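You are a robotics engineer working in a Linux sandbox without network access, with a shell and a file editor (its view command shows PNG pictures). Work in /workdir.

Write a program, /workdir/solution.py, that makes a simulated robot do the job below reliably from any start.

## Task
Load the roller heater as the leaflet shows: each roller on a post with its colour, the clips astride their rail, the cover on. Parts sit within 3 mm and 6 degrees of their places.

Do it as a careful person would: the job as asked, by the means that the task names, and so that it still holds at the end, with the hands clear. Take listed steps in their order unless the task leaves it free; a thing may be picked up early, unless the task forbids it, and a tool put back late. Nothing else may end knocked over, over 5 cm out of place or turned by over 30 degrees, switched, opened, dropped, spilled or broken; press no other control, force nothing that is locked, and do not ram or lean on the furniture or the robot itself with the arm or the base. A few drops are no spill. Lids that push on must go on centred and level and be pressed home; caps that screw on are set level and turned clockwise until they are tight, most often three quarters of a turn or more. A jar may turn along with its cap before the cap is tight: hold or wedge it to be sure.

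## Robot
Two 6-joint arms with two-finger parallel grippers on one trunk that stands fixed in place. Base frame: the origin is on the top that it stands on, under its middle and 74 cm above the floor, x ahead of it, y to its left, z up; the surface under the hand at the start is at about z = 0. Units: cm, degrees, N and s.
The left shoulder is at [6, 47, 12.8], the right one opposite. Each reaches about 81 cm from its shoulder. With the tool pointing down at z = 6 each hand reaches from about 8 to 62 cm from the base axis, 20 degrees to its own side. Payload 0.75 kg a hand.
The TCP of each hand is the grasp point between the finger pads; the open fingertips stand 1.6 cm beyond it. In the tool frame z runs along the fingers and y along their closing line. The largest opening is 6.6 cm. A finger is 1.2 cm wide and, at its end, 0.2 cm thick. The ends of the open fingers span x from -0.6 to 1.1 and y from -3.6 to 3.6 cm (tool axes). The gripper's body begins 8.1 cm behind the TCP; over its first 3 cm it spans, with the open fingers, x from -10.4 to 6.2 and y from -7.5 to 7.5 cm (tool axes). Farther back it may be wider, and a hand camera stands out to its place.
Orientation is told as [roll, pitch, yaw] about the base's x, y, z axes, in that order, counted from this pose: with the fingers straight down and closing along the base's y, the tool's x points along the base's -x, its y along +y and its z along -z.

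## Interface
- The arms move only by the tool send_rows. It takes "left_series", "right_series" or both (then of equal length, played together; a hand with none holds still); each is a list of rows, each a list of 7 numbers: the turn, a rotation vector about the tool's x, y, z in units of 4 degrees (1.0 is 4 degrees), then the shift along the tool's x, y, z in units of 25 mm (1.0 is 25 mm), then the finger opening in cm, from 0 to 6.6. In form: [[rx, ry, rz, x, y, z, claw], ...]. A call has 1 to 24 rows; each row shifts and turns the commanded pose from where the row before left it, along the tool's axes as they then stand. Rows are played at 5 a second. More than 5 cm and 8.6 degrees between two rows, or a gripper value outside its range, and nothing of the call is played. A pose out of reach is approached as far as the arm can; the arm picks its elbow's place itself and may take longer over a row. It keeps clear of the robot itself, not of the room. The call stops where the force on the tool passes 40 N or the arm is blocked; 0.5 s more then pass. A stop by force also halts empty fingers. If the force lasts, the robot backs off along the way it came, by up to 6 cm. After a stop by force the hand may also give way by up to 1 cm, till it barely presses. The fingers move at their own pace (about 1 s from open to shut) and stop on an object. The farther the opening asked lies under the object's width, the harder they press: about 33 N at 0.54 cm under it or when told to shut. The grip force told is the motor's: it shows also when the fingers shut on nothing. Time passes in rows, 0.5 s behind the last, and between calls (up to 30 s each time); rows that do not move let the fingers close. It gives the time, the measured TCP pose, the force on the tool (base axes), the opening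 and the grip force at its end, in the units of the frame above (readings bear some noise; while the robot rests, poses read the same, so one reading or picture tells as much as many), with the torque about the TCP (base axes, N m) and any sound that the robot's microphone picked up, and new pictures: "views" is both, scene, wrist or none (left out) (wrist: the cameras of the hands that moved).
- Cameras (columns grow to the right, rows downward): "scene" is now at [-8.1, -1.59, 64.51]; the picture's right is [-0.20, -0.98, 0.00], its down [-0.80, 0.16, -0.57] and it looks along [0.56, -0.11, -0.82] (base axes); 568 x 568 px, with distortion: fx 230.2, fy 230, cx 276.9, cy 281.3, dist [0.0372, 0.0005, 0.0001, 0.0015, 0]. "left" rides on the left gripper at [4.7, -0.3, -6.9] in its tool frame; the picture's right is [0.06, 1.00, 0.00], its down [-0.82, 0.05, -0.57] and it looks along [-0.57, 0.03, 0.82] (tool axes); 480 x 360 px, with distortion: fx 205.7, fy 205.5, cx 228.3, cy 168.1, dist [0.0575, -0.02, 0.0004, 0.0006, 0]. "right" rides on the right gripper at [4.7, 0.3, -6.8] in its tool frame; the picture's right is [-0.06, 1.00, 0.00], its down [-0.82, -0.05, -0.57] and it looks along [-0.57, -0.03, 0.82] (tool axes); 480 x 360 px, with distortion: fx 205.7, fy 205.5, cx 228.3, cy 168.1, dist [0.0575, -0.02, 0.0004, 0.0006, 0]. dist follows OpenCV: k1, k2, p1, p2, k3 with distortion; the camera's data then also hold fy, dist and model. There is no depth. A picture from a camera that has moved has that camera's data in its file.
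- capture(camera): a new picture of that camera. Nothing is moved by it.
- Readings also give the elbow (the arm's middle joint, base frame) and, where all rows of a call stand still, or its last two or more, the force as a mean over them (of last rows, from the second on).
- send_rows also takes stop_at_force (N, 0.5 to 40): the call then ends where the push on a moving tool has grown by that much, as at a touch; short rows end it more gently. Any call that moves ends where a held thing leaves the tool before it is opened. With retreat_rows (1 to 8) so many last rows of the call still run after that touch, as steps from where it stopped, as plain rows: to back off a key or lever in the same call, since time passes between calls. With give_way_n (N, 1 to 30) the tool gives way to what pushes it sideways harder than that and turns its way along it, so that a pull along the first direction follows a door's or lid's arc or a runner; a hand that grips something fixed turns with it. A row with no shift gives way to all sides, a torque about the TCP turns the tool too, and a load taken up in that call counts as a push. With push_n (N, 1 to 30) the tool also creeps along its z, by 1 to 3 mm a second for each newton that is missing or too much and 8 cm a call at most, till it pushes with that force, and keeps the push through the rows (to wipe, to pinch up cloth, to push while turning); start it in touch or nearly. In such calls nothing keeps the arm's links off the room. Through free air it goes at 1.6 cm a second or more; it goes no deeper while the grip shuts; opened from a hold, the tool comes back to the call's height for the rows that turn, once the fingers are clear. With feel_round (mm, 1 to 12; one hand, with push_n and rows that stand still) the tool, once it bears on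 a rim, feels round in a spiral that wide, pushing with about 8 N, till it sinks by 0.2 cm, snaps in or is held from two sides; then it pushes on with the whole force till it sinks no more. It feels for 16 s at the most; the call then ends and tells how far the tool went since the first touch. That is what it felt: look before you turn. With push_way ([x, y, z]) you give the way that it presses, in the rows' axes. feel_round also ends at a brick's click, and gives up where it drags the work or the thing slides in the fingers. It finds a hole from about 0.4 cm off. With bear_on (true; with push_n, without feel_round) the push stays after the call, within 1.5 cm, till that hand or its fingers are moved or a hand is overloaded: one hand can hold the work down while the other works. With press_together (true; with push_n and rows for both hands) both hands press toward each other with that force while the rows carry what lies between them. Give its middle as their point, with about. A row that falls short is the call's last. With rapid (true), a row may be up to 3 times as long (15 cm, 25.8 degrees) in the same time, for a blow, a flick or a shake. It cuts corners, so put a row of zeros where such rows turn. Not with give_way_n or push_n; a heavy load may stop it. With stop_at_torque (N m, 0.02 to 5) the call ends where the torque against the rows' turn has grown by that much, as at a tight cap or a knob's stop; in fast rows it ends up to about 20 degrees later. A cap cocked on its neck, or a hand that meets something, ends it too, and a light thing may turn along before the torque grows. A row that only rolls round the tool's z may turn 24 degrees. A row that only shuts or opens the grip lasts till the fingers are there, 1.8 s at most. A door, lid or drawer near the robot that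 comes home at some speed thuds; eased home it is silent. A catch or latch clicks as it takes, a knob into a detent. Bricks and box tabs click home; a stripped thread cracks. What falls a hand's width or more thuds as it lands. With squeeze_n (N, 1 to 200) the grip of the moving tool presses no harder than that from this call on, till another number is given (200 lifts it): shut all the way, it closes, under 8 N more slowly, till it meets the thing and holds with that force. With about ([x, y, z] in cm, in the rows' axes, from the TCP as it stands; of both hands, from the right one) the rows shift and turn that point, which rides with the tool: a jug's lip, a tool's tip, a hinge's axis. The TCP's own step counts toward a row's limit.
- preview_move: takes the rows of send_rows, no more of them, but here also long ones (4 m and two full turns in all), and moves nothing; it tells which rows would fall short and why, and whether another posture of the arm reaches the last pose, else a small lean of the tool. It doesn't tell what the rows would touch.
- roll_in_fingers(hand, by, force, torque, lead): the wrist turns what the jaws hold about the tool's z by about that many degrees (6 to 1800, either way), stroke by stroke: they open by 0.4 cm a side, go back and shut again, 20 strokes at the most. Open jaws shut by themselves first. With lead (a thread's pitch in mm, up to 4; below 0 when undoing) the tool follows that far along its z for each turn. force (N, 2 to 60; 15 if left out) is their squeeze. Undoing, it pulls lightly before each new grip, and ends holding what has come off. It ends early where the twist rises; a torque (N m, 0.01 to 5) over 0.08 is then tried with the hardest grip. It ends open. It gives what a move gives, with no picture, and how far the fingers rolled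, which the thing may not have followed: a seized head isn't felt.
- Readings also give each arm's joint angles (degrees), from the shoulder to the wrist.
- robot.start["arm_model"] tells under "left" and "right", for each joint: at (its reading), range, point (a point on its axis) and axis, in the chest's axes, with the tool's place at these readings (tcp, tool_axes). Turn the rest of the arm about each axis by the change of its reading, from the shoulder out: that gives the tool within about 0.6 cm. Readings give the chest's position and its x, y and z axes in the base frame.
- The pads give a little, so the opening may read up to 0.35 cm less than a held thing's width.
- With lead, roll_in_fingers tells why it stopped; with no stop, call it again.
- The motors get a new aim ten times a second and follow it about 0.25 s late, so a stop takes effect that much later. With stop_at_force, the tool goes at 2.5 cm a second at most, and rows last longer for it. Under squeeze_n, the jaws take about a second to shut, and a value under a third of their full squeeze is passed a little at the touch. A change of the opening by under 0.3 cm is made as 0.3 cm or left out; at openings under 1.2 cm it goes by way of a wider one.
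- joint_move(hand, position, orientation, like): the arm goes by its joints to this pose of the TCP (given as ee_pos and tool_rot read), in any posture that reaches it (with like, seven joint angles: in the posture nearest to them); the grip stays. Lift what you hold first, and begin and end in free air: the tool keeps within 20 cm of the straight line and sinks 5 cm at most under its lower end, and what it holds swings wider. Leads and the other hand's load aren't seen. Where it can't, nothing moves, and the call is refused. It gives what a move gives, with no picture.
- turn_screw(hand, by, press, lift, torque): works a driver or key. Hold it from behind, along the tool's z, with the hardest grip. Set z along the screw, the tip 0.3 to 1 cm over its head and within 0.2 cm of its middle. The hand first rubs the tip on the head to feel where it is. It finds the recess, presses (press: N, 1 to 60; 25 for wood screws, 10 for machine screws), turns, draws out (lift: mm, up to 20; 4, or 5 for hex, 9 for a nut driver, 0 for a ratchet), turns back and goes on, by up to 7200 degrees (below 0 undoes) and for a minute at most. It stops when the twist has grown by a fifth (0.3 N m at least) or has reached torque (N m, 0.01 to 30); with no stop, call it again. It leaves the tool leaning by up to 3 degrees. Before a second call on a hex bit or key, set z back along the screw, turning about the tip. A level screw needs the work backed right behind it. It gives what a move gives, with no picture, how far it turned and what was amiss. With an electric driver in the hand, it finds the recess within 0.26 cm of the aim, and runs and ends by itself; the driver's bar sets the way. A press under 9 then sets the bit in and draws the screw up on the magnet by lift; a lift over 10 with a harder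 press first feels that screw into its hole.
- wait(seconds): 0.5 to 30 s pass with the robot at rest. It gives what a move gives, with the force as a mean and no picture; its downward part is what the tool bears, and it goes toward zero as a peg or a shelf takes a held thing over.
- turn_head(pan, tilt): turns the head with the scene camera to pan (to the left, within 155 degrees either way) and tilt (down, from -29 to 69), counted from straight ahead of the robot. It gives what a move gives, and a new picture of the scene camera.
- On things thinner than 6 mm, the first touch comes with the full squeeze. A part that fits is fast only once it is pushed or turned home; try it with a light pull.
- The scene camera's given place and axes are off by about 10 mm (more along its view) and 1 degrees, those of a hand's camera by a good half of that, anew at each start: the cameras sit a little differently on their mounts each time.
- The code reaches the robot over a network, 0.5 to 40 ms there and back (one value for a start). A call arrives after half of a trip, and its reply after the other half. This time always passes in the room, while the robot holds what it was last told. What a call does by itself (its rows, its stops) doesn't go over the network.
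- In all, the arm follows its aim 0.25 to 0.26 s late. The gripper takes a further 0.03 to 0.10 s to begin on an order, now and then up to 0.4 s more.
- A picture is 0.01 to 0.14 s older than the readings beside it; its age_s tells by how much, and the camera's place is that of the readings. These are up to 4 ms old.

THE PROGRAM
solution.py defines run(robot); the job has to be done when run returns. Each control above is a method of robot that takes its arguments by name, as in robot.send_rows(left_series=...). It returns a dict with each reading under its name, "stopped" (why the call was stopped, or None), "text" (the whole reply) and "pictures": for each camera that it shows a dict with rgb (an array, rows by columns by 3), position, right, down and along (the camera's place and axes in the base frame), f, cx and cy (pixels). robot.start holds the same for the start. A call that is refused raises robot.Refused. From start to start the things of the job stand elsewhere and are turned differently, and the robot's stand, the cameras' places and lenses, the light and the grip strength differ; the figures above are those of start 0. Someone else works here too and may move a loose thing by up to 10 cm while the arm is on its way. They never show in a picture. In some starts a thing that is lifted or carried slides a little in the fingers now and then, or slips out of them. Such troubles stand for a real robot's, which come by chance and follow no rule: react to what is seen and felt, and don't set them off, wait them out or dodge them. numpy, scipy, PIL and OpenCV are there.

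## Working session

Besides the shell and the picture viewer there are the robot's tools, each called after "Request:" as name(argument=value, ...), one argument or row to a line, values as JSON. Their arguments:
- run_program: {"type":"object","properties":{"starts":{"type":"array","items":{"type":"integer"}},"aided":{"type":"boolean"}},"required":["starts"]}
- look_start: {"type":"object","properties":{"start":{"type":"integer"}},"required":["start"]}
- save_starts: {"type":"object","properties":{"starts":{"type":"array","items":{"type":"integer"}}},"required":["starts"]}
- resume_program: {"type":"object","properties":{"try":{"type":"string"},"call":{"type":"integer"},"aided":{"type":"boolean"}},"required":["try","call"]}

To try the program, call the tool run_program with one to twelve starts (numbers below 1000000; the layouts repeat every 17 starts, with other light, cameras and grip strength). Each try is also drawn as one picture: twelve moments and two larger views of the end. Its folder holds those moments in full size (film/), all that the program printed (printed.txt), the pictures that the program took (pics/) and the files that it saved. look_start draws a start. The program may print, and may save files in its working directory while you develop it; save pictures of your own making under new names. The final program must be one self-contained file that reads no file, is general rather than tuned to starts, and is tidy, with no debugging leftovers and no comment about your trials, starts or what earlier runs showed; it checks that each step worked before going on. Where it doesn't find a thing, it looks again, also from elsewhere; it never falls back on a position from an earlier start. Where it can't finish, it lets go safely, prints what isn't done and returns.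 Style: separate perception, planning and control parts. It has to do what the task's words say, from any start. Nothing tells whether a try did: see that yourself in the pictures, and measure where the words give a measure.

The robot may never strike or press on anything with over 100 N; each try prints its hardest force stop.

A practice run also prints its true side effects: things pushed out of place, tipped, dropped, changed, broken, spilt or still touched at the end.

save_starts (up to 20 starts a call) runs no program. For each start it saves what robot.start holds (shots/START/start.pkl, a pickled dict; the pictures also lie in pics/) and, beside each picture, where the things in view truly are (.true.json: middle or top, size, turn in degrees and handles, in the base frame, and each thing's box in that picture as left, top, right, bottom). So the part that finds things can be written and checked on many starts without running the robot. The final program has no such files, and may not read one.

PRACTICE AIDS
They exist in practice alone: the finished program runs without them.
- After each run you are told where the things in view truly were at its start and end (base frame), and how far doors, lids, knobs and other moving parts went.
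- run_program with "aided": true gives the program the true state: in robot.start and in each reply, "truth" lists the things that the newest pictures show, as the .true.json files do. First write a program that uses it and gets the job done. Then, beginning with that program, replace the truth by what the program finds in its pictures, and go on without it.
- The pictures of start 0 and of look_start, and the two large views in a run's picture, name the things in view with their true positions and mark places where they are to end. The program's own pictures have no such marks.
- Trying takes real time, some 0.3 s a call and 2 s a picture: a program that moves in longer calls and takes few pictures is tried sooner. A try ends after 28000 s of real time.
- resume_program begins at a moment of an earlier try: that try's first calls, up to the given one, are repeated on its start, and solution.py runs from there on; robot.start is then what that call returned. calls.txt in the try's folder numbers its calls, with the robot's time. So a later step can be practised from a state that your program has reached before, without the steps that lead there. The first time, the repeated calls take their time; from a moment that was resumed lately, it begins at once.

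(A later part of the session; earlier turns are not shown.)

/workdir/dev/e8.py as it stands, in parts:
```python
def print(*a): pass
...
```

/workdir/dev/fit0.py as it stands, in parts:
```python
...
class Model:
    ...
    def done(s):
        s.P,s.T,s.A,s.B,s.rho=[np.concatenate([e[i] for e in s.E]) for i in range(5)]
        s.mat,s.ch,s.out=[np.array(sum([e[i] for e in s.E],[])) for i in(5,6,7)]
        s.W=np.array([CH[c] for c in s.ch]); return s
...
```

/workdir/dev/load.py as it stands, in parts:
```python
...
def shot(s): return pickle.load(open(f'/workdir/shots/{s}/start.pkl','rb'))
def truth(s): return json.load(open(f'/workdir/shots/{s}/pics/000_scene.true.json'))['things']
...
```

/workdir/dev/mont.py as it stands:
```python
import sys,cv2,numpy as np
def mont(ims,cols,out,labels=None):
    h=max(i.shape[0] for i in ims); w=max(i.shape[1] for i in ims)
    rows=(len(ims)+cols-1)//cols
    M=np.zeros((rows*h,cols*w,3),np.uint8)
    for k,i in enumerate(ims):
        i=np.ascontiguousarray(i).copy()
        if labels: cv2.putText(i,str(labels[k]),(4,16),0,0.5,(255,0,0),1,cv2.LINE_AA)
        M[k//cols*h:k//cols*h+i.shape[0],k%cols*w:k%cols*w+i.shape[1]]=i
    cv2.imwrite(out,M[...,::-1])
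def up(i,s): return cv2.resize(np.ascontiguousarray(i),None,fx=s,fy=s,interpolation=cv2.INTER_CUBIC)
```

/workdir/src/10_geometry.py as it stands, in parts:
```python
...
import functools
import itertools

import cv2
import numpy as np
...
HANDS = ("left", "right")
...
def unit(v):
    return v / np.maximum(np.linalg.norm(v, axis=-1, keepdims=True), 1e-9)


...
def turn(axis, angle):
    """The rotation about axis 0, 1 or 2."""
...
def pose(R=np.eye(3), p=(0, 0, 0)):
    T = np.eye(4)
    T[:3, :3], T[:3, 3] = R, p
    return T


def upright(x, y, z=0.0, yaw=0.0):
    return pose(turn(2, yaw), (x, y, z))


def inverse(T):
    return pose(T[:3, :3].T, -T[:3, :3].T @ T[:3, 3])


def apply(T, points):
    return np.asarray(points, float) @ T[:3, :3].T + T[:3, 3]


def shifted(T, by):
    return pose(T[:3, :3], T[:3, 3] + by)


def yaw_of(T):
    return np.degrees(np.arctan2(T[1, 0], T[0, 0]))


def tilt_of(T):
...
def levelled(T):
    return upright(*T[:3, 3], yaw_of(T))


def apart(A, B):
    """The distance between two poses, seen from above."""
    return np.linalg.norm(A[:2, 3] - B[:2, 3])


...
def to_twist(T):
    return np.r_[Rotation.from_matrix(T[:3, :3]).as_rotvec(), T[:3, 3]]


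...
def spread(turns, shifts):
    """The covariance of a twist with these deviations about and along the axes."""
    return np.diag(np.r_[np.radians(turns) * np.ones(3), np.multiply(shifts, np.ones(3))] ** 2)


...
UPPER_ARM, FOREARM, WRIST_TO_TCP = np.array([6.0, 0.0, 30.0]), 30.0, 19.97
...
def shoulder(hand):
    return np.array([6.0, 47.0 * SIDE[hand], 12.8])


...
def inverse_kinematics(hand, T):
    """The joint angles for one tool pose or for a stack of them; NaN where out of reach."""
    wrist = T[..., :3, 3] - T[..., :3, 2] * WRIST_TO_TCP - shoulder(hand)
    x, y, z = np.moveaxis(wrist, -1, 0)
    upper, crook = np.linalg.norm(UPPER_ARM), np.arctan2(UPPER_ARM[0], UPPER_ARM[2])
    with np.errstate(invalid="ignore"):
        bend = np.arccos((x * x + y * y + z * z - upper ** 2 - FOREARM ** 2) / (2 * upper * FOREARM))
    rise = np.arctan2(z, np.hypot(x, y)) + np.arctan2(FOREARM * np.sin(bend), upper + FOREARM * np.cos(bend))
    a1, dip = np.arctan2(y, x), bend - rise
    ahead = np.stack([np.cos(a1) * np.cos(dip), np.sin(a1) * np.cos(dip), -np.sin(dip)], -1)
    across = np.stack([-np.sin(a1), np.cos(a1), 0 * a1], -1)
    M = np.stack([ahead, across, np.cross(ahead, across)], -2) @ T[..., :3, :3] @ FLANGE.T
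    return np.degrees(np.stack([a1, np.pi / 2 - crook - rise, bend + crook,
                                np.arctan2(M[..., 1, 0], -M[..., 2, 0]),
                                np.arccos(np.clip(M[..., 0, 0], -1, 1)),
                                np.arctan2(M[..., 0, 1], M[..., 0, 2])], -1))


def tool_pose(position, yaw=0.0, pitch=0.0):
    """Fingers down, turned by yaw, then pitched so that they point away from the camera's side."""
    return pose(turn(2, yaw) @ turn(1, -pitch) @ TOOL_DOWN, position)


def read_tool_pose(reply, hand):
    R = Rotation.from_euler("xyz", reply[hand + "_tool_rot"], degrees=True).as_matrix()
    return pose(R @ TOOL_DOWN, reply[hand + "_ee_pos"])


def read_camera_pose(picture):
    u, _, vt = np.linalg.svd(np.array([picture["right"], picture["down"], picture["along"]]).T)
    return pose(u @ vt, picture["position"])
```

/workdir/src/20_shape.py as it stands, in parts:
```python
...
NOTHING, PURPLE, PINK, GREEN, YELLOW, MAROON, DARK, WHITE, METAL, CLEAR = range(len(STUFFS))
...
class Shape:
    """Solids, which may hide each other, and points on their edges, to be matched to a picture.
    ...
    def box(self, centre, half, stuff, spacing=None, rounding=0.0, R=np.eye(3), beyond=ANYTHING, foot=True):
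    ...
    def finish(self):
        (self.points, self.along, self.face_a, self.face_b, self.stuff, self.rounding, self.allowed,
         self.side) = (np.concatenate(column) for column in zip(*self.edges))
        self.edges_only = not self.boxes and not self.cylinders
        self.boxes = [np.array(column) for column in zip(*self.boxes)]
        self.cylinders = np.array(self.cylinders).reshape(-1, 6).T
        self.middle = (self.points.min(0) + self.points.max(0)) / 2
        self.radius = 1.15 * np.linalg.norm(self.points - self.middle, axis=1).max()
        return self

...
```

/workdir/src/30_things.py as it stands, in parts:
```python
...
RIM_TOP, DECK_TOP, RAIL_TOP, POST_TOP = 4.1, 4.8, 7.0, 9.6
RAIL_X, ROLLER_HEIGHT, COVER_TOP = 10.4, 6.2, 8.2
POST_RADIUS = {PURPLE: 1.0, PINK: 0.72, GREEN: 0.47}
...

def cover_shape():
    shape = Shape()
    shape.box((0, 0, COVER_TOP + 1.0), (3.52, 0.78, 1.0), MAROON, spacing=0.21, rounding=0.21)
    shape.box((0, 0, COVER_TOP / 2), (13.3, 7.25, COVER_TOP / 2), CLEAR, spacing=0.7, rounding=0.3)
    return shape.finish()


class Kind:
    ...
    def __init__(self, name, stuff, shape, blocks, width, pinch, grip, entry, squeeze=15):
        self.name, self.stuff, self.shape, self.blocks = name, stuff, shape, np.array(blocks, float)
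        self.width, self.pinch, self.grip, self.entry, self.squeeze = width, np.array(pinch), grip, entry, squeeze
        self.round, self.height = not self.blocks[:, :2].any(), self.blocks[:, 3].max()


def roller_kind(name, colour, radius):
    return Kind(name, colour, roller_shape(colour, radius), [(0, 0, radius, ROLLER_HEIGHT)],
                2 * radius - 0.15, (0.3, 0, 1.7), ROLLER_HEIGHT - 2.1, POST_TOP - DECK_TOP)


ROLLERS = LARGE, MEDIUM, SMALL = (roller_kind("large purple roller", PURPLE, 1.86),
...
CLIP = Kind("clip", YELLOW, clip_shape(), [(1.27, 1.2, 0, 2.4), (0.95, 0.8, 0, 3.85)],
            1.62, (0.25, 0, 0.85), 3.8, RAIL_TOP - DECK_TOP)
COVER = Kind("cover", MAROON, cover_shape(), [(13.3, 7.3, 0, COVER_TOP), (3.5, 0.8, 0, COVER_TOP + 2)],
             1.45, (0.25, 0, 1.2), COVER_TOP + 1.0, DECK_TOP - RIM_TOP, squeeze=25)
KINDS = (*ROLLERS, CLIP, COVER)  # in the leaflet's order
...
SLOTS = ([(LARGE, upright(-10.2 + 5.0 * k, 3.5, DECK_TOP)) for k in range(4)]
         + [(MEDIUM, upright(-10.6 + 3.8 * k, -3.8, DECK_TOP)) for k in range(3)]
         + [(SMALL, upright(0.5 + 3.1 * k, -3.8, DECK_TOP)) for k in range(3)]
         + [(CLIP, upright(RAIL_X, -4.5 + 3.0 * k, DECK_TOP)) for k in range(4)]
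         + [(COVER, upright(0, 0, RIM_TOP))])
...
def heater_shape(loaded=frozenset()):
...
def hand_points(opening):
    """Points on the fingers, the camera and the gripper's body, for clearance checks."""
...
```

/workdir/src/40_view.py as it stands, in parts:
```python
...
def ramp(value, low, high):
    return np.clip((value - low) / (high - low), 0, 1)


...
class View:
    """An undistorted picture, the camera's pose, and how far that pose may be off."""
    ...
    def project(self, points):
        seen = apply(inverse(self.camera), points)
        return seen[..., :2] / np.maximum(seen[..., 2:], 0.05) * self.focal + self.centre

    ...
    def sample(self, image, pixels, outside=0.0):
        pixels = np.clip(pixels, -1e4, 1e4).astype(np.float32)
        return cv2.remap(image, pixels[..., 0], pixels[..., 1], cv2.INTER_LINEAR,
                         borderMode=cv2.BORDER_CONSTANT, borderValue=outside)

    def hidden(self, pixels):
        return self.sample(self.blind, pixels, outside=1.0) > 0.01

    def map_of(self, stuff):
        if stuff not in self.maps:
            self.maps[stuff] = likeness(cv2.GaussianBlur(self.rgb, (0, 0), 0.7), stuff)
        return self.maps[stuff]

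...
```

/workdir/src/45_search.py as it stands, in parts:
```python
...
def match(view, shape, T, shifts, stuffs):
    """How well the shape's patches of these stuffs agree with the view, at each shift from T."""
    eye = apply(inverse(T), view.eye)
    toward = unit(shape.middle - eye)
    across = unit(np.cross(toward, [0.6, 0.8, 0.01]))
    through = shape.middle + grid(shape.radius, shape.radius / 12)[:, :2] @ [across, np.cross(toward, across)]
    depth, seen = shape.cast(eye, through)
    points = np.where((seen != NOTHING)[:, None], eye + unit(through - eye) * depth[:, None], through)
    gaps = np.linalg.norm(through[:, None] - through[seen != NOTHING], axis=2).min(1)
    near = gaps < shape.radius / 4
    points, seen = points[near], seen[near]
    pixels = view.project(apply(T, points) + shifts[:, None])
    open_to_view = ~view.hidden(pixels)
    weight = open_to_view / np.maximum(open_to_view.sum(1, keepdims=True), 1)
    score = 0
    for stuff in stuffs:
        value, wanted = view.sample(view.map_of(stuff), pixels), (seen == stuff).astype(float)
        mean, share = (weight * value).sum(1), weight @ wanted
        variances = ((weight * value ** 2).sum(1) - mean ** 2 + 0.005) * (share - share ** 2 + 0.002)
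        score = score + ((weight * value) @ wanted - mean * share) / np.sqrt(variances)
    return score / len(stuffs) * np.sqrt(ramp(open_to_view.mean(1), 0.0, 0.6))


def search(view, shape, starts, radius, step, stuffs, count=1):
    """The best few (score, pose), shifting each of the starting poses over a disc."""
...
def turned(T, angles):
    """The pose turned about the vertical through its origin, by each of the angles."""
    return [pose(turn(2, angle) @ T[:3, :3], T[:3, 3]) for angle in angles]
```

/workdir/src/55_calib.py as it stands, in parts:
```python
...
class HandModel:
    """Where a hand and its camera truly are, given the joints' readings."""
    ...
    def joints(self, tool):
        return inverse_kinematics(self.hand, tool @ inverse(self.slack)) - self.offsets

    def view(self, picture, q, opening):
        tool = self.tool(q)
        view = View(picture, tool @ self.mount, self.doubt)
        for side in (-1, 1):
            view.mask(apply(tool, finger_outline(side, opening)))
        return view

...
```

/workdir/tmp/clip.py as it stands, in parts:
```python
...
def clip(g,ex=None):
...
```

View /workdir/tmp/a.png

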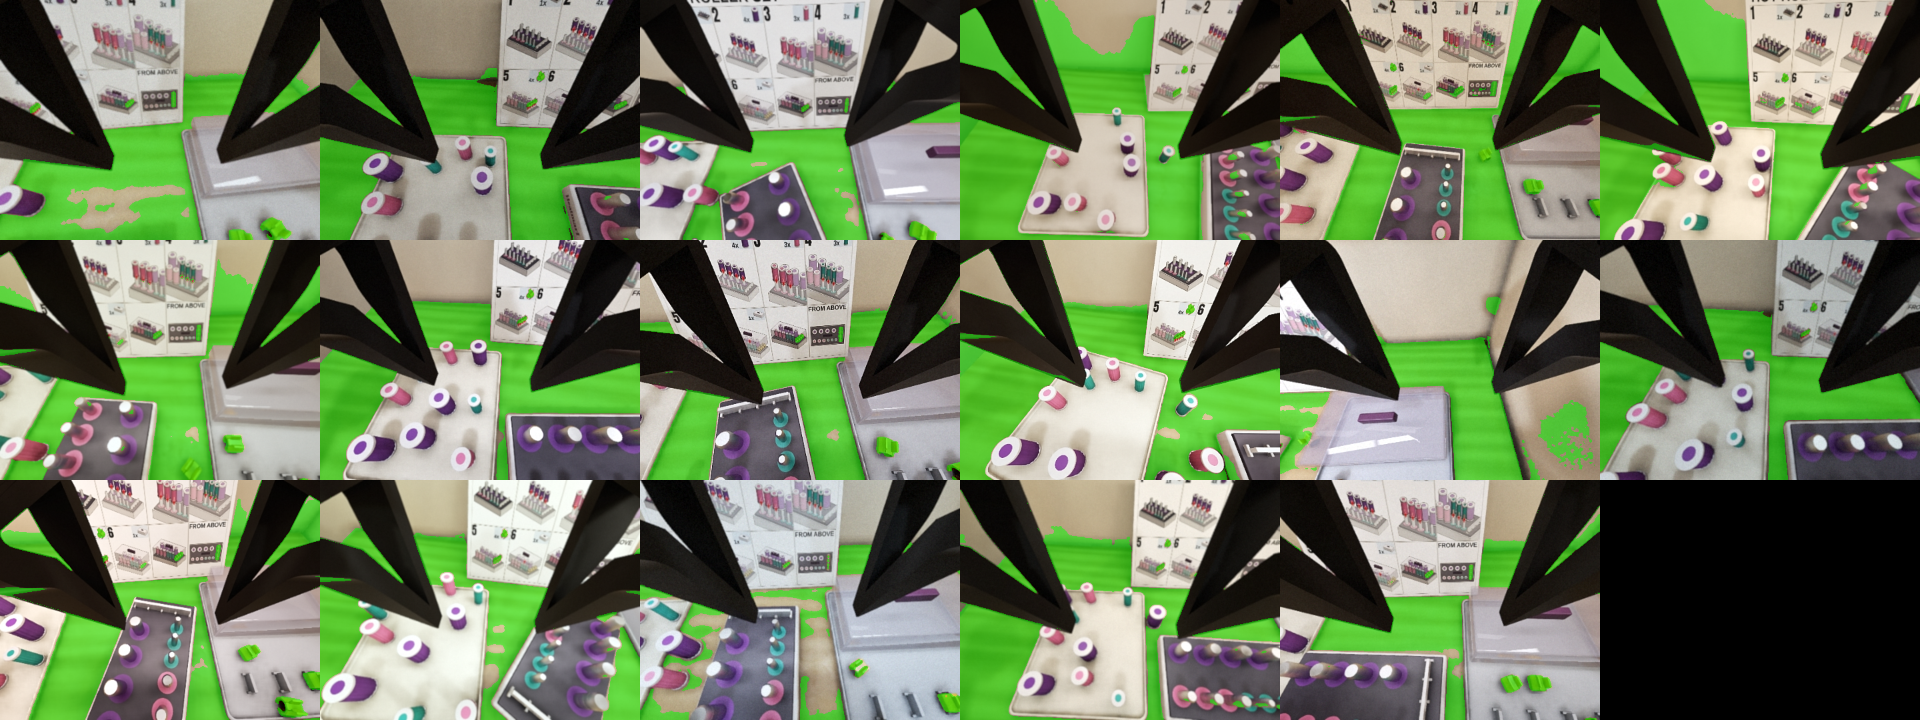

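```bash
cd /workdir && python3 - <<'E'
import re
p='src/10_geometry.py'; s=open(p).read()
s=s.replace('''    """The joint angles for one tool pose or for a stack of them; NaN where out of reach."""''','''    """The joint angles for one tool pose or for a stack of them; out of reach the arm is straight."""''')
s=s.replace('''    with np.errstate(invalid="ignore"):
        bend = np.arccos((x * x + y * y + z * z - upper ** 2 - FOREARM ** 2) / (2 * upper * FOREARM))
''','''    bend = np.arccos(np.clip((x * x + y * y + z * z - upper ** 2 - FOREARM ** 2) / (2 * upper * FOREARM), -1, 1))
''')
s=s.replace('''def shifted(T, by):
    return pose(T[:3, :3], T[:3, 3] + by)
''','''def shifted(T, by):
    """One pose, or a stack of them, moved without turning."""
    return T + pose(p=by) - np.eye(4)


def turned_about(T, R, pivot):
    return pose(R, pivot - R @ pivot) @ T
''')
s=s.replace("import itertools\n","import itertools\nfrom collections import Counter, namedtuple\n")
open(p,'w').write(s)

p='src/30_things.py'; s=open(p).read()
s=s.replace('''def cover_shape():
    shape = Shape()
    shape.box((0, 0, COVER_TOP + 1.0), (3.52, 0.78, 1.0), MAROON, spacing=0.21, rounding=0.21)
    shape.box((0, 0, COVER_TOP / 2), (13.3, 7.25, COVER_TOP / 2), CLEAR, spacing=0.7, rounding=0.3)
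    return shape.finish()
''','''def cover_shape():
    shape = Shape()
    shape.box((0, 0, COVER_TOP + 1.0), (3.52, 0.78, 1.0), MAROON, spacing=0.21, rounding=0.21)
    shape.box((0, 0, COVER_TOP / 2), (13.3, 7.25, COVER_TOP / 2), CLEAR, spacing=0.7, rounding=0.3)
    return shape.finish()
''')
s=s.replace('''        self.round, self.height = not self.blocks[:, :2].any(), self.blocks[:, 3].max()
''','''        self.round, self.height = not self.blocks[:, :2].any(), self.blocks[:, 3].max()
        self.turns = np.arange(0, 360, 10 if self.round else 180)

    def grasp(self, pitch):
        """The tool's pose in the frame of the part that it holds."""
        tool = tool_pose((0, 0, 0), 90 if self.stuff == YELLOW else 0, pitch)
        return shifted(tool, self.grip * Z - apply(tool, self.pinch))
''')
open(p,'w').write(s)

p='src/20_shape.py'; s=open(p).read()
s=s.replace('''        self.middle = (self.points.min(0) + self.points.max(0)) / 2
        self.radius = 1.15 * np.linalg.norm(self.points - self.middle, axis=1).max()
''','''        opaque = self.points[self.stuff != CLEAR]
        self.middle = (opaque.min(0) + opaque.max(0)) / 2
        self.radius = 1.15 * np.linalg.norm(opaque - self.middle, axis=1).max()
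''')
open(p,'w').write(s)
p='src/45_search.py'; s=open(p).read()
s=s.replace('''    gaps = np.linalg.norm(through[:, None] - through[seen != NOTHING], axis=2).min(1)
''','''    gaps = np.linalg.norm(through[:, None] - through[(seen != NOTHING) & (seen != CLEAR)], axis=2).min(1)
''')
open(p,'w').write(s)
E
cat > src/50_find.py <<'E'
def spots(view, stuff, height, radius, ring=None, length=0.0, least=0.3, count=12):
    """Where at that height a disc or a bar of the stuff shows, with none of it in a ring round it."""
    step = 0.2
    x, y = np.meshgrid(np.arange(0, 66, step), np.arange(-70, 70, step))
    pixels = view.project(np.stack([x, y, np.full_like(x, height)], -1))
    value = view.sample(view.map_of(stuff), pixels) * ~view.hidden(pixels)
    offsets = np.stack(np.meshgrid(*2 * [np.arange(-30, 31) * step]), -1)
    yaws, scores = np.arange(0, 180, 15 if length else 180), []
    for yaw in yaws:
        along, across = np.moveaxis(np.abs(offsets @ turn(2, yaw)[:2, :2]), -1, 0)
        distance = np.hypot(np.maximum(along - length / 2, 0), across)
        kernel = (distance <= radius) / (distance <= radius).sum()
        if ring:
            band = (distance >= ring[0]) & (distance <= ring[1])
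            kernel = kernel - 1.3 * band / band.sum()
        scores.append(cv2.filter2D(value, -1, kernel))
    score, found = np.max(scores, 0), []
    while len(found) < count and score.max() > least:
        cell = np.unravel_index(score.argmax(), score.shape)
        found.append((x[cell], y[cell], yaws[np.argmax([each[cell] for each in scores])]))
        score[np.hypot(x - x[cell], y - y[cell]) < 1.8 + length] = 0
    return found


def fit_heater(view, loaded, guess, doubt=spread((0.05, 0.05, 0.7), (0.25, 0.25, 0.03)), reaches=(8, 5, 3, 2.5)):
    fit = Fit(view, heater_shape(loaded), guess, doubt, reaches)
    return fit if fit.good(40, 0.55) else None


def find_heater(view, loaded, near=None, radius=32.0, swing=180):
    """Search for the heater round a pose, or on the whole table."""
    shape, stuffs = heater_shape(loaded), (DARK, PURPLE, PINK, GREEN)
    starts = turned(upright(30, 0) if near is None else near, np.arange(-swing, swing, 10) + 5)
    rough = search(view, shape, starts, radius, min(2.0, radius / 5), stuffs, count=4)
    fine = [search(view, shape, turned(T, (-6, -3, 0, 3, 6)), 2.0, 0.4, stuffs)[0] for _, T in rough]
    for score, T in sorted(fine, key=lambda entry: -entry[0])[:2]:
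        fit = fit_heater(view, loaded, T, spread((0.05, 0.05, 3), (1, 1, 0.03)), (12, 9, 6, 4, 3, 2.5))
        if score > 0.2 and fit and fit.support >= 70:
            return fit
    return None


def fit_part(view, kind, guess, shift=0.3, tilt=0.3, swing=3.0, reaches=(6, 4, 3, 2.5), others=()):
    """Fit a part that should be within about that shift, tilt and turn of the guess."""
    doubt = spread((tilt, tilt, 0.001 if kind.round else swing), shift)
    fit = Fit(view, kind.shape, guess, doubt, reaches, others)
    fit.score = match(view, kind.shape, fit.pose, np.zeros((1, 3)), [kind.stuff])[0]
    return fit if fit.good(25, 0.4) and fit.score > 0.4 else None


def find_part(view, kind, guess, radius, swing=0, others=()):
    """Search for a part within a radius and a turn of the guess."""
    step = 4 if kind is COVER else 12
    starts = [guess] if kind.round else turned(guess, np.arange(-(swing // step), swing // step + 1) * step)
    rough = search(view, kind.shape, starts, radius, max(0.15, radius / 12), [kind.stuff], count=3)
    fits = [fit_part(view, kind, T, swing=6, others=others) for score, T in rough if score > 0.35]
    return max(filter(None, fits), key=lambda fit: fit.score + fit.share, default=None)


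def find_standing(view, kind):
    """All parts of a kind that stand on the table or on a tray."""
    foot = 0.4
    if kind.round:
        size, radius, swing = kind.blocks[0, 2], 0.4, 0
        places = spots(view, kind.stuff, foot + ROLLER_HEIGHT, 0.42 * size, (0.62 * size, 0.92 * size), least=0.2)
    elif kind is CLIP:
        places, radius, swing = spots(view, YELLOW, foot + 2.2, 1.1, least=0.5), 1.0, 90
    else:
        places, radius, swing = spots(view, MAROON, foot + COVER_TOP + 1.3, 0.7, (2.2, 3.0), 5.6, 0.5, 3), 1.5, 12
    fits = []
    for x, y, yaw in places:
        fit = find_part(view, kind, upright(x, y, foot, yaw), radius, swing)
        sound = fit and fit.score > 0.55 and fit.share > 0.5 and abs(fit.pose[2, 3] - foot) < 1.0
        if sound and all(apart(fit.pose, other.pose) > 1.8 for other in fits):
            fits.append(fit)
    return fits


def looks_like_wood(view, points):
    pixels = view.project(points)
    hue, saturation, value = np.moveaxis(cv2.cvtColor(view.sample(view.rgb, pixels), cv2.COLOR_RGB2HSV), -1, 0)
    return (hue > 15) & (hue < 50) & (saturation > 0.27) & (value > 60) & ~view.hidden(pixels)


E
cat > src/60_table.py <<'E'
# ---- What is known of the table ---------------------------------------------

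MAST = (0, 0, 0, 0, 0, 5.0, 70.0)
CELLS = np.stack(np.meshgrid(np.arange(0, 60, 0.5), np.arange(-60, 60, 0.5), [0.0]), -1)[:, :, 0]


def prisms_of(blocks, place):
    """Rounded upright prisms: x, y, yaw, half x, half y, radius, top."""
    return [(*place[:2, 3], yaw_of(place), half_x, half_y, radius, place[2, 3] + top)
            for half_x, half_y, radius, top in blocks]


def clearance(points, prisms):
    """How far each point lies outside the nearest prism."""
    gap = np.full(points.shape[:-1], 20.0)
    for x, y, yaw, half_x, half_y, radius, top in prisms:
        out = np.abs((points[..., :2] - (x, y)) @ turn(2, yaw)[:2, :2]) - (half_x, half_y)
        aside = np.hypot(*np.moveaxis(np.maximum(out, 0), -1, 0)) + np.minimum(out.max(-1), 0) - radius
        gap = np.minimum(gap, np.maximum(aside, points[..., 2] - top))
    return gap


class Part:
    def __init__(self, kind, place, doubt=0.0):
        self.kind, self.place, self.doubt = kind, place, doubt


class Table:
    """The heater, the slots that are loaded, the loose parts, and where the table is bare."""

    def __init__(self):
        self.heater, self.loaded, self.loose = None, frozenset(), []
        self.bare = np.zeros(CELLS.shape[:2], bool)

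    def seat(self, slot):
        return self.heater @ SLOTS[slot][1]

    def open_slots(self):
        """The empty slots of the leaflet's first unfinished step."""
        empty = [slot for slot in range(len(SLOTS)) if slot not in self.loaded]
        return [slot for slot in empty if SLOTS[slot][0] is SLOTS[empty[0]][0]]

    def missing(self):
        """The kinds of which fewer parts are known than are still needed."""
        needed = Counter(kind for slot, (kind, _) in enumerate(SLOTS) if slot not in self.loaded)
        return list(needed - Counter(part.kind for part in self.loose))

    def on_heater(self, place):
        return (np.abs(apply(inverse(self.heater), place[:3, 3])[:2]) < (13.5, 7.5)).all()

    def note(self, kind, fit):
        """Enter a part that was seen standing on the table."""
        seen = Part(kind, levelled(fit.pose), np.trace(fit.covariance[3:, 3:]))
        same = [part for part in self.loose if apart(part.place, seen.place) < 2.0]
        if not self.on_heater(seen.place) and all(part.doubt > seen.doubt for part in same):
            self.loose = [part for part in self.loose if part not in same] + [seen]

    def prisms(self, loaded=None, without=None):
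        loaded = self.loaded if loaded is None else loaded
        prisms = [MAST, *prisms_of([(13.5, 7.5, 0, DECK_TOP)], self.heater),
                  *prisms_of([(0.3, 6.1, 0, RAIL_TOP)], self.heater @ upright(RAIL_X, 0))]
        for slot, (kind, _) in enumerate(SLOTS):
            if slot in loaded:
                prisms += prisms_of(kind.blocks, self.seat(slot))
            elif kind.round:
                prisms += prisms_of([(0, 0, POST_RADIUS[kind.stuff], POST_TOP - DECK_TOP)], self.seat(slot))
        for part in self.loose:
            if part is not without:
                prisms += prisms_of(part.kind.blocks, part.place)
        return prisms


E
cat > src/70_plan.py <<'E'
# =============================================================================
# Planning
# =============================================================================

PITCHES = np.array([0, 8, 16, 24])
CARRY = 13.2  # the height of a carried part's foot
FULLY_OPEN, PICK_MARGIN, RELEASE_MARGIN = 6.6, 1.8, 0.7
RELAY_COST = 5.0
LOWEST_JOINTS, HIGHEST_JOINTS = np.array([-130, -90, 24, -60, 20, -160]), np.array([130, 62, 158, 60, 119, 160])

Move = namedtuple("Move", "cost hand pitch part pick_turn slot place")


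def reaches(q):
    return ((q > LOWEST_JOINTS) & (q < HIGHEST_JOINTS)).all(-1)


def within_reach(model, tool, pivot):
    """The tool's pose, leant toward the shoulder about the pivot as far as the arm needs it."""
    axis = unit(np.cross(Z, shoulder(model.hand) - pivot))
    for angle in np.arange(0, 20, 0.5):
        leant = turned_about(tool, Rotation.from_rotvec(np.radians(angle) * axis).as_matrix(), pivot)
        if model.joints(leant)[2] > LOWEST_JOINTS[2] - 2:
            break
    return leant


def swing(hand, start, end):
    """Poses on an arc round the shoulder, turning the way that the wrist's range allows."""
    change = inverse_kinematics(hand, end) - inverse_kinematics(hand, start)
    spin = change[0] - change[5]
    rest = to_twist(inverse(start) @ upright(0, 0, 0, -spin) @ end)[:3]
    a, b = ([np.hypot(x, y), np.arctan2(y, x), z] for x, y, z in (T[:3, 3] - shoulder(hand) for T in (start, end)))
    span = np.linalg.norm(np.subtract(b, a) * [1, max(a[0], b[0]), 1])
    count = int(max(span / 3.0, (abs(spin) + np.degrees(np.linalg.norm(rest))) / 7.0)) + 1
    poses = []
    for t in np.arange(1, count + 1) / count:
        radius, bearing, z = a + t * np.subtract(b, a)
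        R = turn(2, t * spin) @ start[:3, :3] @ Rotation.from_rotvec(t * rest).as_matrix()
        poses.append(pose(R, shoulder(hand) + [radius * np.cos(bearing), radius * np.sin(bearing), z]))
    return poses


def carried(tools, points):
    """Points of the tool's frame, for a stack of tool poses."""
    return points @ np.swapaxes(tools[..., :3, :3], -1, -2) + tools[..., None, :3, 3]


def share_in_sight(model, tools, points):
    """The share of the points that the camera sees beside the fingers, for a stack of tool poses."""
    seen = (points - carried(tools, model.mount[None, :3, 3])) @ tools[..., :3, :3]
    ahead, aside = -seen[..., 0] / seen[..., 2], np.abs(seen[..., 1]) / seen[..., 2]
    return ((ahead > -0.05) & (ahead < 0.4) & (aside < 0.9)).mean(-1)


def site_costs(models, kind, place, prisms, opening, landmarks=None):
    """The cost of holding a part at a place, by hand, pitch and turn; infinite where it can't be done."""
    tools = np.array([[place @ upright(0, 0, 0, angle) for angle in kind.turns]]) @ np.array(
        [[kind.grasp(pitch)] for pitch in PITCHES])
    points = carried(tools, hand_points(opening))
    near = [p for p in prisms if np.hypot(*(p[:2] - place[:2, 3])) < 22 + np.hypot(*p[3:5])]
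    gap = clearance(points, near).min(-1)
    outreach = (points[..., 0] - 0.5 * points[..., 2]).max(-1)  # the leaflet leans at the back of the table
    common = np.where(gap > -0.3, 2 * np.exp(-gap / 0.5), np.inf) + 0.5 * np.maximum(outreach - 47, 0)
    costs = []
    for hand in HANDS:
        low, entering, carrying = (models[hand].joints(shifted(tools, rise * Z))
                                   for rise in (0, kind.entry + 1 if landmarks is not None else 2,
                                                CARRY - place[2, 3]))
        cost = common + 2 * ramp(carrying[..., 2], 45, 11) ** 2 + 2 * ramp(entering[..., 2], 45, 22) ** 2
        cost += (low[..., 5] / 160) ** 2 + ramp(carrying[..., 4], 112, 120) + 50 * (carrying[..., 4] > 122)
        if landmarks is not None:
            cost += 2 * np.exp(-8 * share_in_sight(models[hand], shifted(tools, kind.entry * Z), landmarks))
        costs.append(np.where(reaches(low) & reaches(entering), cost, np.inf))
    return np.array(costs) + ((PITCHES - 4) / 24)[:, None] ** 2 / 2


def pick_costs(models, table, part):
    return site_costs(models, part.kind, part.place, table.prisms(without=part), part.kind.width + PICK_MARGIN)


def seat_costs(models, table, slot, loaded=None, without=None):
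    kind, loaded = SLOTS[slot][0], table.loaded if loaded is None else loaded
    landmarks = apply(table.heater, heater_shape(table.loaded).points[::3])
    return site_costs(models, kind, table.seat(slot), table.prisms(loaded, without), kind.width + RELEASE_MARGIN,
                      landmarks)


def best_move(part, picks, puts, slot, place):
    total = picks.min(2) + puts.min(2)
    best = hand, pitch = np.unravel_index(total.argmin(), total.shape)
    pick_turn, put_turn = (part.kind.turns[costs[best].argmin()] for costs in (picks, puts))
    return Move(total[best], HANDS[hand], PITCHES[pitch], part, pick_turn, slot, place @ upright(0, 0, 0, put_turn))


def bare_places(table, part):
    """Places between the arms where the part can stand clear of everything else."""
    kind, prisms, places = part.kind, table.prisms(without=part), []
    half_x, half_y, radius, _ = kind.blocks[0]
    outline = np.array(list(itertools.product(np.linspace(-1, 1, 7), np.linspace(-1, 1, 7), [0])))
    outline = outline * [half_x + radius + 0.7, half_y + radius + 0.7, 0]
    for x, y, yaw in itertools.product(np.arange(12, 48, 2.0), np.arange(-24, 25, 2.0),
                                       (0,) if kind.round else (0, 45, 90, 135)):
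        place = upright(x, y, 0, yaw)
        points = apply(place, outline)
        cells = np.clip(((points[:, :2] - CELLS[0, 0, :2]) / 0.5).round().astype(int), 0,
                        np.array(CELLS.shape[1::-1]) - 1)
        if table.bare[cells[:, 1], cells[:, 0]].mean() > 0.97 and clearance(points, prisms).min() > 1.0:
            places.append(place)
    return places


def best_stopover(models, table, part, picks, seats):
    """The best move to a place from which the other hand can take the part to its seat."""
    def stretch(place):
        return max(np.linalg.norm(shoulder(hand)[:2] - place[:2, 3]) for hand in HANDS)

    moves = []
    for place in sorted(bare_places(table, part), key=stretch)[:24]:
        there = site_costs(models, part.kind, place, table.prisms(without=part), part.kind.width + PICK_MARGIN)
        move = best_move(part, picks, there, None, place)
        moves.append(move._replace(cost=move.cost + (there.min(2) + seats.min(2)).min() + RELAY_COST))
    return min(moves, key=lambda move: move.cost, default=None)


def plan_move(models, table):
    """The next move, or None. The slot that the others would hem in most goes first."""
    slots = table.open_slots()
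    slot = max(slots, key=lambda k: seat_costs(models, table, k, table.loaded | set(slots) - {k}).min())
    parts = [part for part in table.loose if part.kind is SLOTS[slot][0]]
    picks, seats = [pick_costs(models, table, part) for part in parts], seat_costs(models, table, slot)
    moves = [best_move(part, costs, seats, slot, SLOTS[slot][1]) for part, costs in zip(parts, picks)]
    if parts and min(move.cost for move in moves) > RELAY_COST + seats.min() + min(costs.min() for costs in picks):
        easiest = np.argmin([costs.min() for costs in picks])
        moves.append(best_stopover(models, table, parts[easiest], picks[easiest], seats))
    return min((move for move in moves if move and np.isfinite(move.cost)), key=lambda move: move.cost, default=None)


def vantages(model, aim, heights, pitches, ahead=0.33):
    """Tool poses that the arm reaches and from which its camera sees the point, with their joint angles."""
    tools = []
    for yaw, pitch, height in itertools.product(range(0, 360, 15), pitches, heights):
        tool = tool_pose((0, 0, height), yaw, pitch)
        eye, ray = apply(tool, model.mount[:3, 3]), tool[:3, :3] @ [-ahead, 0, 1]
        tools.append(shifted(tool, aim - eye - ray * (aim[2] - eye[2]) / ray[2]))
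    tools = np.array(tools)
    q, points = model.joints(tools), carried(tools, hand_points(FULLY_OPEN))
    clear = (clearance(points, [MAST]).min(-1) > 3) & ((points[..., 0] - 0.5 * points[..., 2]).max(-1) < 46)
    good = reaches(q) & (q[:, 2] > 30) & (np.abs(q[:, 5]) < 110) & clear
    return tools[good], q[good]


def calibration_poses(model, heater, count):
    """Views of the heater in postures that differ as much as they can."""
    found = [vantages(model, apply(heater, (x, 0, DECK_TOP)), (17, 23), (-8, 4, 16, 28), 0.4) for x in (-5, 0, 5)]
    tools, q = (np.concatenate(column) for column in zip(*found))
    spaced = q * [1, 1, 1, 2, 1, 0.5]
    gaps, chosen = -np.linalg.norm(spaced - spaced.mean(0), axis=1), []
    for _ in range(min(count, len(tools))):
        chosen.append(gaps.argmax())
        gaps = np.linalg.norm(spaced[:, None] - spaced[chosen], axis=2).min(1)
    return [tools[k] for k in chosen[:1] + sorted(chosen[1:], key=lambda k: q[k, 5])]


def survey_pose(model, aim, height):
    tools, q = vantages(model, aim, (height,), (0, 10, 20, 30))
    strain = (q[:, 5] / 90) ** 2 + ramp(q[:, 2], 60, 30) + (1 + tools[:, 2, 2]) * 10
    return tools[strain.argmin()] if len(tools) else None


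E
cat > tmp/p1.py <<'E'
import sys; sys.path.insert(0,'dev')
from load import *
NM=dict(zip(KINDS,('large','medium','small','clip','cover')))
for s in map(int,sys.argv[1:]):
    r=shot(s); T=truth(s); t=Table(); t.heater=upright(*T[0]['centre'][:2],0,T[0]['yaw'])
    models={h:HandModel(h,inverse(read_tool_pose(r,h))@read_camera_pose(r['pictures'][h])) for h in HANDS}
    for k in KINDS:
        for a in T:
            if NM[k] in a['name']: t.loose.append(Part(k,upright(*a['centre'][:2],a['foot_top_z'][0],a['yaw'])))
    p=r['pictures']['scene']; t.bare=cv2.morphologyEx(looks_like_wood(View(p,read_camera_pose(p),SCENE_DOUBT),CELLS).astype(np.uint8),cv2.MORPH_CLOSE,np.ones((3,3)))>0
    t0=time.time(); out=[]
    while len(t.loaded)<15:
        m=plan_move(models,t)
        if m is None: out.append('STUCK %s'%t.open_slots()); break
        out.append('%s%s:%d/%.1f'%(m.hand[0],m.slot if m.slot is not None else '(%d,%d)'%tuple(m.place[:2,3]),m.pitch,m.cost))
        if m.slot is None: m.part.place=m.place
        else: t.loose.remove(m.part); t.loaded|={m.slot}
    print(s,len(T),'%.0fs'%(time.time()-t0),' '.join(out),[len(calibration_poses(models[h],t.heater,6)) for h in HANDS],flush=True)
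E
export OMP_NUM_THREADS=1 OPENBLAS_NUM_THREADS=1; (python3 tmp/p1.py 0 1 2 3 4 5 6 7 8 > tmp/o1 &  python3 tmp/p1.py 9 10 11 12 13 14 15 16 > tmp/o2; wait); cat tmp/o1 tmp/o2
```

```text
0 16 4s r2:16/0.8 l(14,8):8/5.8 r0:8/0.8 l1:24/1.9 l3:8/0.5 r6:24/1.3 l(16,10):8/6.1 r5:16/1.1 l(14,8):16/6.2 r4:8/1.0 l7:24/1.6 l8:16/1.1 l9:8/0.4 r10:8/2.2 r11:16/1.3 r13:8/1.0 r12:0/1.3 r14:0/1.3 [6, 6]
1 16 1s l1:24/1.2 l0:24/3.8 l2:24/1.4 l3:16/1.1 l5:8/0.7 l6:8/1.0 l4:16/1.4 l7:8/1.0 l8:8/0.7 l9:8/0.6 STUCK [10, 11, 12, 13] [6, 6]
2 16 2s l1:24/1.1 l0:24/1.9 l2:24/2.1 l3:24/2.6 l5:8/0.6 l4:8/1.1 l6:8/1.2 l7:16/1.2 l8:16/1.0 l9:16/1.1 r10:8/1.9 r11:16/1.2 r12:0/0.7 r13:16/1.5 r14:0/1.3 [6, 6]
3 16 2s l1:24/1.3 l(12,8):0/6.1 r0:8/0.9 l2:16/0.8 l3:8/0.6 l4:24/1.5 l5:16/1.1 l6:8/0.9 l7:0/0.9 l8:8/0.6 l9:16/0.8 r10:8/1.9 r11:16/1.4 r12:0/0.9 r13:16/1.3 r14:0/1.5 [6, 6]
4 16 1s l0:8/0.6 l1:8/0.7 l2:8/0.7 l3:16/1.0 l5:8/0.6 l6:16/1.3 l4:8/1.0 l7:16/1.7 l8:24/1.7 l9:24/2.7 r10:8/2.0 r11:0/1.4 r12:8/0.8 r13:8/1.7 r14:0/1.5 [6, 6]
5 16 1s l1:16/1.2 l0:24/4.7 l2:8/0.6 l3:8/0.5 l4:24/1.6 l5:16/1.1 l6:8/0.9 l7:0/0.8 l8:8/0.6 l9:24/1.2 r10:16/2.7 r11:16/1.2 r12:8/0.7 r13:24/1.6 r14:16/2.3 [6, 6]
6 16 2s l1:16/0.7 l0:24/1.8 l2:8/0.7 l3:16/0.8 l5:8/0.7 l6:8/1.0 l4:8/0.9 l7:8/1.0 l8:8/0.6 l9:8/0.7 r10:8/2.1 r11:16/1.4 r13:8/0.9 r12:0/2.0 r14:8/1.5 [6, 6]
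7 16 2s l1:0/0.5 l2:8/0.7 l0:8/0.6 l3:16/0.7 l6:8/0.7 l4:8/0.8 l5:16/1.3 l7:8/1.0 l8:8/0.9 l9:16/0.6 r10:8/2.1 r11:0/1.5 r12:0/0.9 r13:8/0.8 r14:8/1.3 [6, 6]
8 16 2s l1:8/0.5 l2:8/0.7 l0:0/0.8 l3:8/0.7 l4:16/0.9 l5:24/2.1 l6:24/2.2 r7:16/2.3 l8:24/3.3 l9:24/5.9 r10:8/2.1 r11:8/2.2 r12:16/1.4 r13:24/1.7 r14:0/1.3 [6, 6]
9 16 3s r1:8/0.6 l0:24/1.7 l2:24/1.9 l3:24/2.6 r4:0/0.8 l(26,0):8/6.0 r5:0/0.9 l(26,0):8/6.1 r6:0/1.0 r7:16/1.2 l(26,0):8/6.1 r8:0/1.0 l(26,0):8/5.6 r9:8/0.5 r10:0/2.3 r11:0/1.5 r12:0/1.0 r13:16/2.4 r14:0/1.4 [6, 6]
10 16 2s l0:8/0.6 l1:0/0.8 l2:0/0.7 l3:8/0.6 l5:8/0.7 l6:8/1.1 l4:8/1.0 l7:8/1.2 l8:16/1.2 l9:24/2.3 r10:8/2.1 r11:8/2.9 r12:24/2.2 r(14,-12):0/6.4 l13:16/1.1 r14:24/2.6 [6, 6]
11 16 4s l1:16/0.9 l2:24/2.5 l0:8/0.6 l(14,-6):8/5.5 r3:0/0.4 l6:16/1.0 l5:8/0.9 l4:8/0.9 l7:24/1.7 l(16,6):8/5.6 r8:8/0.6 l(16,6):24/6.3 r9:8/0.4 r10:8/2.1 r11:0/1.5 r12:8/0.9 r13:24/2.5 r14:0/1.3 [6, 6]
12 16 4s l1:24/1.2 l0:16/1.1 r2:24/4.2 r3:24/4.9 r4:24/3.6 l(20,2):8/6.1 r5:0/1.0 l(20,2):8/6.1 r6:0/1.0 r7:24/1.9 l(16,4):8/6.0 r8:8/1.0 l(16,4):24/8.4 r9:8/0.6 r10:8/2.0 r11:0/1.3 r12:0/0.8 r13:16/0.9 r14:0/1.5 [6, 6]
13 16 1s l1:16/1.2 l0:24/4.6 l2:8/0.6 l3:0/0.4 l4:24/1.6 l5:16/1.0 l6:24/1.9 l7:0/0.9 l8:8/0.6 l9:8/0.5 r10:24/3.3 r11:16/1.2 r12:8/0.8 STUCK [13] [6, 6]
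14 16 3s l1:8/0.5 l2:8/0.8 l0:8/0.9 l3:16/0.9 l4:8/0.8 l5:16/1.8 l6:24/2.0 l7:24/2.7 l8:24/4.0 l(24,10):8/6.8 r9:16/1.8 r11:8/2.4 r10:8/2.1 r12:16/1.3 r13:24/4.6 r14:8/1.5 [6, 6]
15 16 2s l1:0/0.5 l2:8/0.7 l0:0/0.7 l3:16/0.7 l6:8/0.7 l4:8/0.8 l5:16/1.4 l7:8/0.9 l8:8/0.9 l9:16/0.6 r10:8/2.2 r11:0/1.5 r12:0/1.0 r13:8/1.0 r14:8/1.3 [6, 6]
16 16 2s l1:16/0.8 l0:8/0.7 l2:24/2.4 r3:24/4.5 l6:16/0.9 l5:8/0.9 l4:8/0.8 l7:24/1.6 l8:24/3.2 l(14,-2):24/6.6 r9:8/0.4 r10:8/2.3 r11:0/1.4 r12:8/1.0 r13:16/1.1 r14:0/1.3 [6, 6]
```

```bash
cd /workdir && cat > tmp/p2.py <<'E'
import sys; sys.path.insert(0,'dev')
from load import *
for s in range(17):
    T=truth(s); H=upright(*T[0]['centre'][:2],0,T[0]['yaw']); o=[]
    for k in (10,11,12,13,14):
        kind,S=SLOTS[k]; row=[]
        for h in HANDS:
            best=99
            for pitch in (0,8,16,24,32,40):
              for a in (0,180):
                tool=shifted(H@S@upright(0,0,0,a)@kind.grasp(pitch),(kind.entry+1)*Z)
                best=min(best,np.linalg.norm(tool[:3,3]-tool[:3,2]*WRIST_TO_TCP-shoulder(h))) if pitch<=24 else best
            row.append('%.1f'%best)
        o.append('/'.join(row))
    print(s,T[0]['centre'][:2],T[0]['yaw'],o)
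E
python3 tmp/p2.py
```

```text
0 [23.9, -9.5] 87.0 ['51.5/53.4', '50.6/52.8', '49.8/52.4', '49.3/52.1', '55.9/40.3']
1 [21.5, -6.7] 179.0 ['44.9/41.3', '47.7/38.6', '50.4/36.0', '53.2/33.5', '58.2/46.4']
2 [23.7, -7.7] -155.0 ['51.0/37.7', '53.6/35.8', '56.3/34.1', '59.0/32.6', '61.0/43.0']
3 [28.3, -3.4] 165.0 ['42.7/47.7', '44.9/45.0', '47.1/42.2', '49.5/39.5', '54.7/52.6']
4 [26.2, -2.2] -8.0 ['59.1/45.8', '57.0/48.1', '55.0/50.5', '53.1/52.9', '54.0/52.2']
5 [30.5, -0.4] 142.0 ['43.2/55.0', '44.0/52.4', '44.9/49.9', '46.1/47.4', '50.7/56.2']
6 [26.2, -0.1] 174.0 ['39.6/48.8', '42.0/46.0', '44.6/43.3', '47.1/40.6', '52.4/53.8']
7 [27.7, 0.2] -84.0 ['62.0/41.1', '62.3/42.2', '62.7/43.5', '63.3/45.0', '48.8/49.9']
8 [29.6, -3.5] 9.0 ['59.0/51.7', '56.5/53.3', '54.0/55.0', '51.6/56.9', '58.2/49.8']
9 [24.3, -14.8] 9.0 ['65.6/41.4', '62.8/42.7', '60.1/44.1', '57.4/45.7', '67.5/39.0']
10 [30.2, 1.6] -8.0 ['58.4/50.9', '56.6/53.2', '54.8/55.6', '53.1/58.1', '51.7/56.5']
11 [29.2, -11.1] -86.0 ['72.6/32.6', '72.9/33.9', '73.3/35.4', '73.9/37.1', '58.8/42.3']
12 [31.4, -14.7] -16.0 ['73.3/40.5', '71.3/42.4', '69.5/44.5', '67.7/46.7', '65.5/44.4']
13 [32.7, 0.8] 148.0 ['42.8/55.6', '43.7/52.9', '44.9/50.2', '46.2/47.5', '51.0/59.1']
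14 [32.8, -2.8] -2.0 ['62.3/51.4', '60.1/53.4', '58.1/55.4', '56.1/57.5', '57.1/52.8']
15 [29.2, -0.3] -91.0 ['61.1/42.0', '61.8/42.8', '62.5/43.8', '63.4/45.0', '50.3/49.7']
16 [30.2, -9.9] -94.0 ['69.7/34.7', '70.4/35.6', '71.2/36.7', '72.2/38.0', '58.6/43.0']
```

```bash
cd /workdir && cat > tmp/p3.py <<'E'
import sys; sys.path.insert(0,'dev')
from load import *
NM=dict(zip(KINDS,('large','medium','small','clip','cover')))
for s in range(17):
    T=truth(s); t=Table(); t.heater=upright(*T[0]['centre'][:2],0,T[0]['yaw'])
    for k in KINDS:
        for a in T:
            if NM[k] in a['name']: t.loose.append(Part(k,upright(*a['centre'][:2],a['foot_top_z'][0],a['yaw'])))
    o=[]
    for p in t.loose:
        if p.kind is not CLIP: continue
        pr=[x for q in t.loose if q.kind is COVER or (q.kind is CLIP and q is not p) for x in prisms_of(q.kind.blocks,q.place)]+prisms_of([(13.5,7.5,0,4.8)],t.heater)
        g=[[clearance(apply(p.place@upright(0,0,0,a)@CLIP.grasp(pi),hand_points(CLIP.width+m)),pr).min() for a in(0,180) for pi in PITCHES] for m in (1.8,1.0)]
        C=[q for q in t.loose if q.kind is COVER][0]; rel=inverse(C.place)@p.place
        if max(g[0])<0.6: o.append(('%.1f %.1f'%(max(g[0]),max(g[1])),rel[:2,3].round(1),round(yaw_of(rel))))
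    print(s,o)
E
python3 tmp/p3.py
```

```text
0 []
1 []
2 []
3 []
4 []
5 []
6 [('0.2 0.2', array([-10.6, -11.3]), -89)]
7 []
8 []
9 [('0.5 0.8', array([ -5. , -11.4]), -63)]
10 []
11 [('0.4 0.7', array([ -1.9, -10.3]), -36)]
12 []
13 [('-0.9 -0.5', array([-11. , -10.1]), 94)]
14 [('-0.1 0.2', array([-10.9, -10.7]), -61)]
15 []
16 []
```

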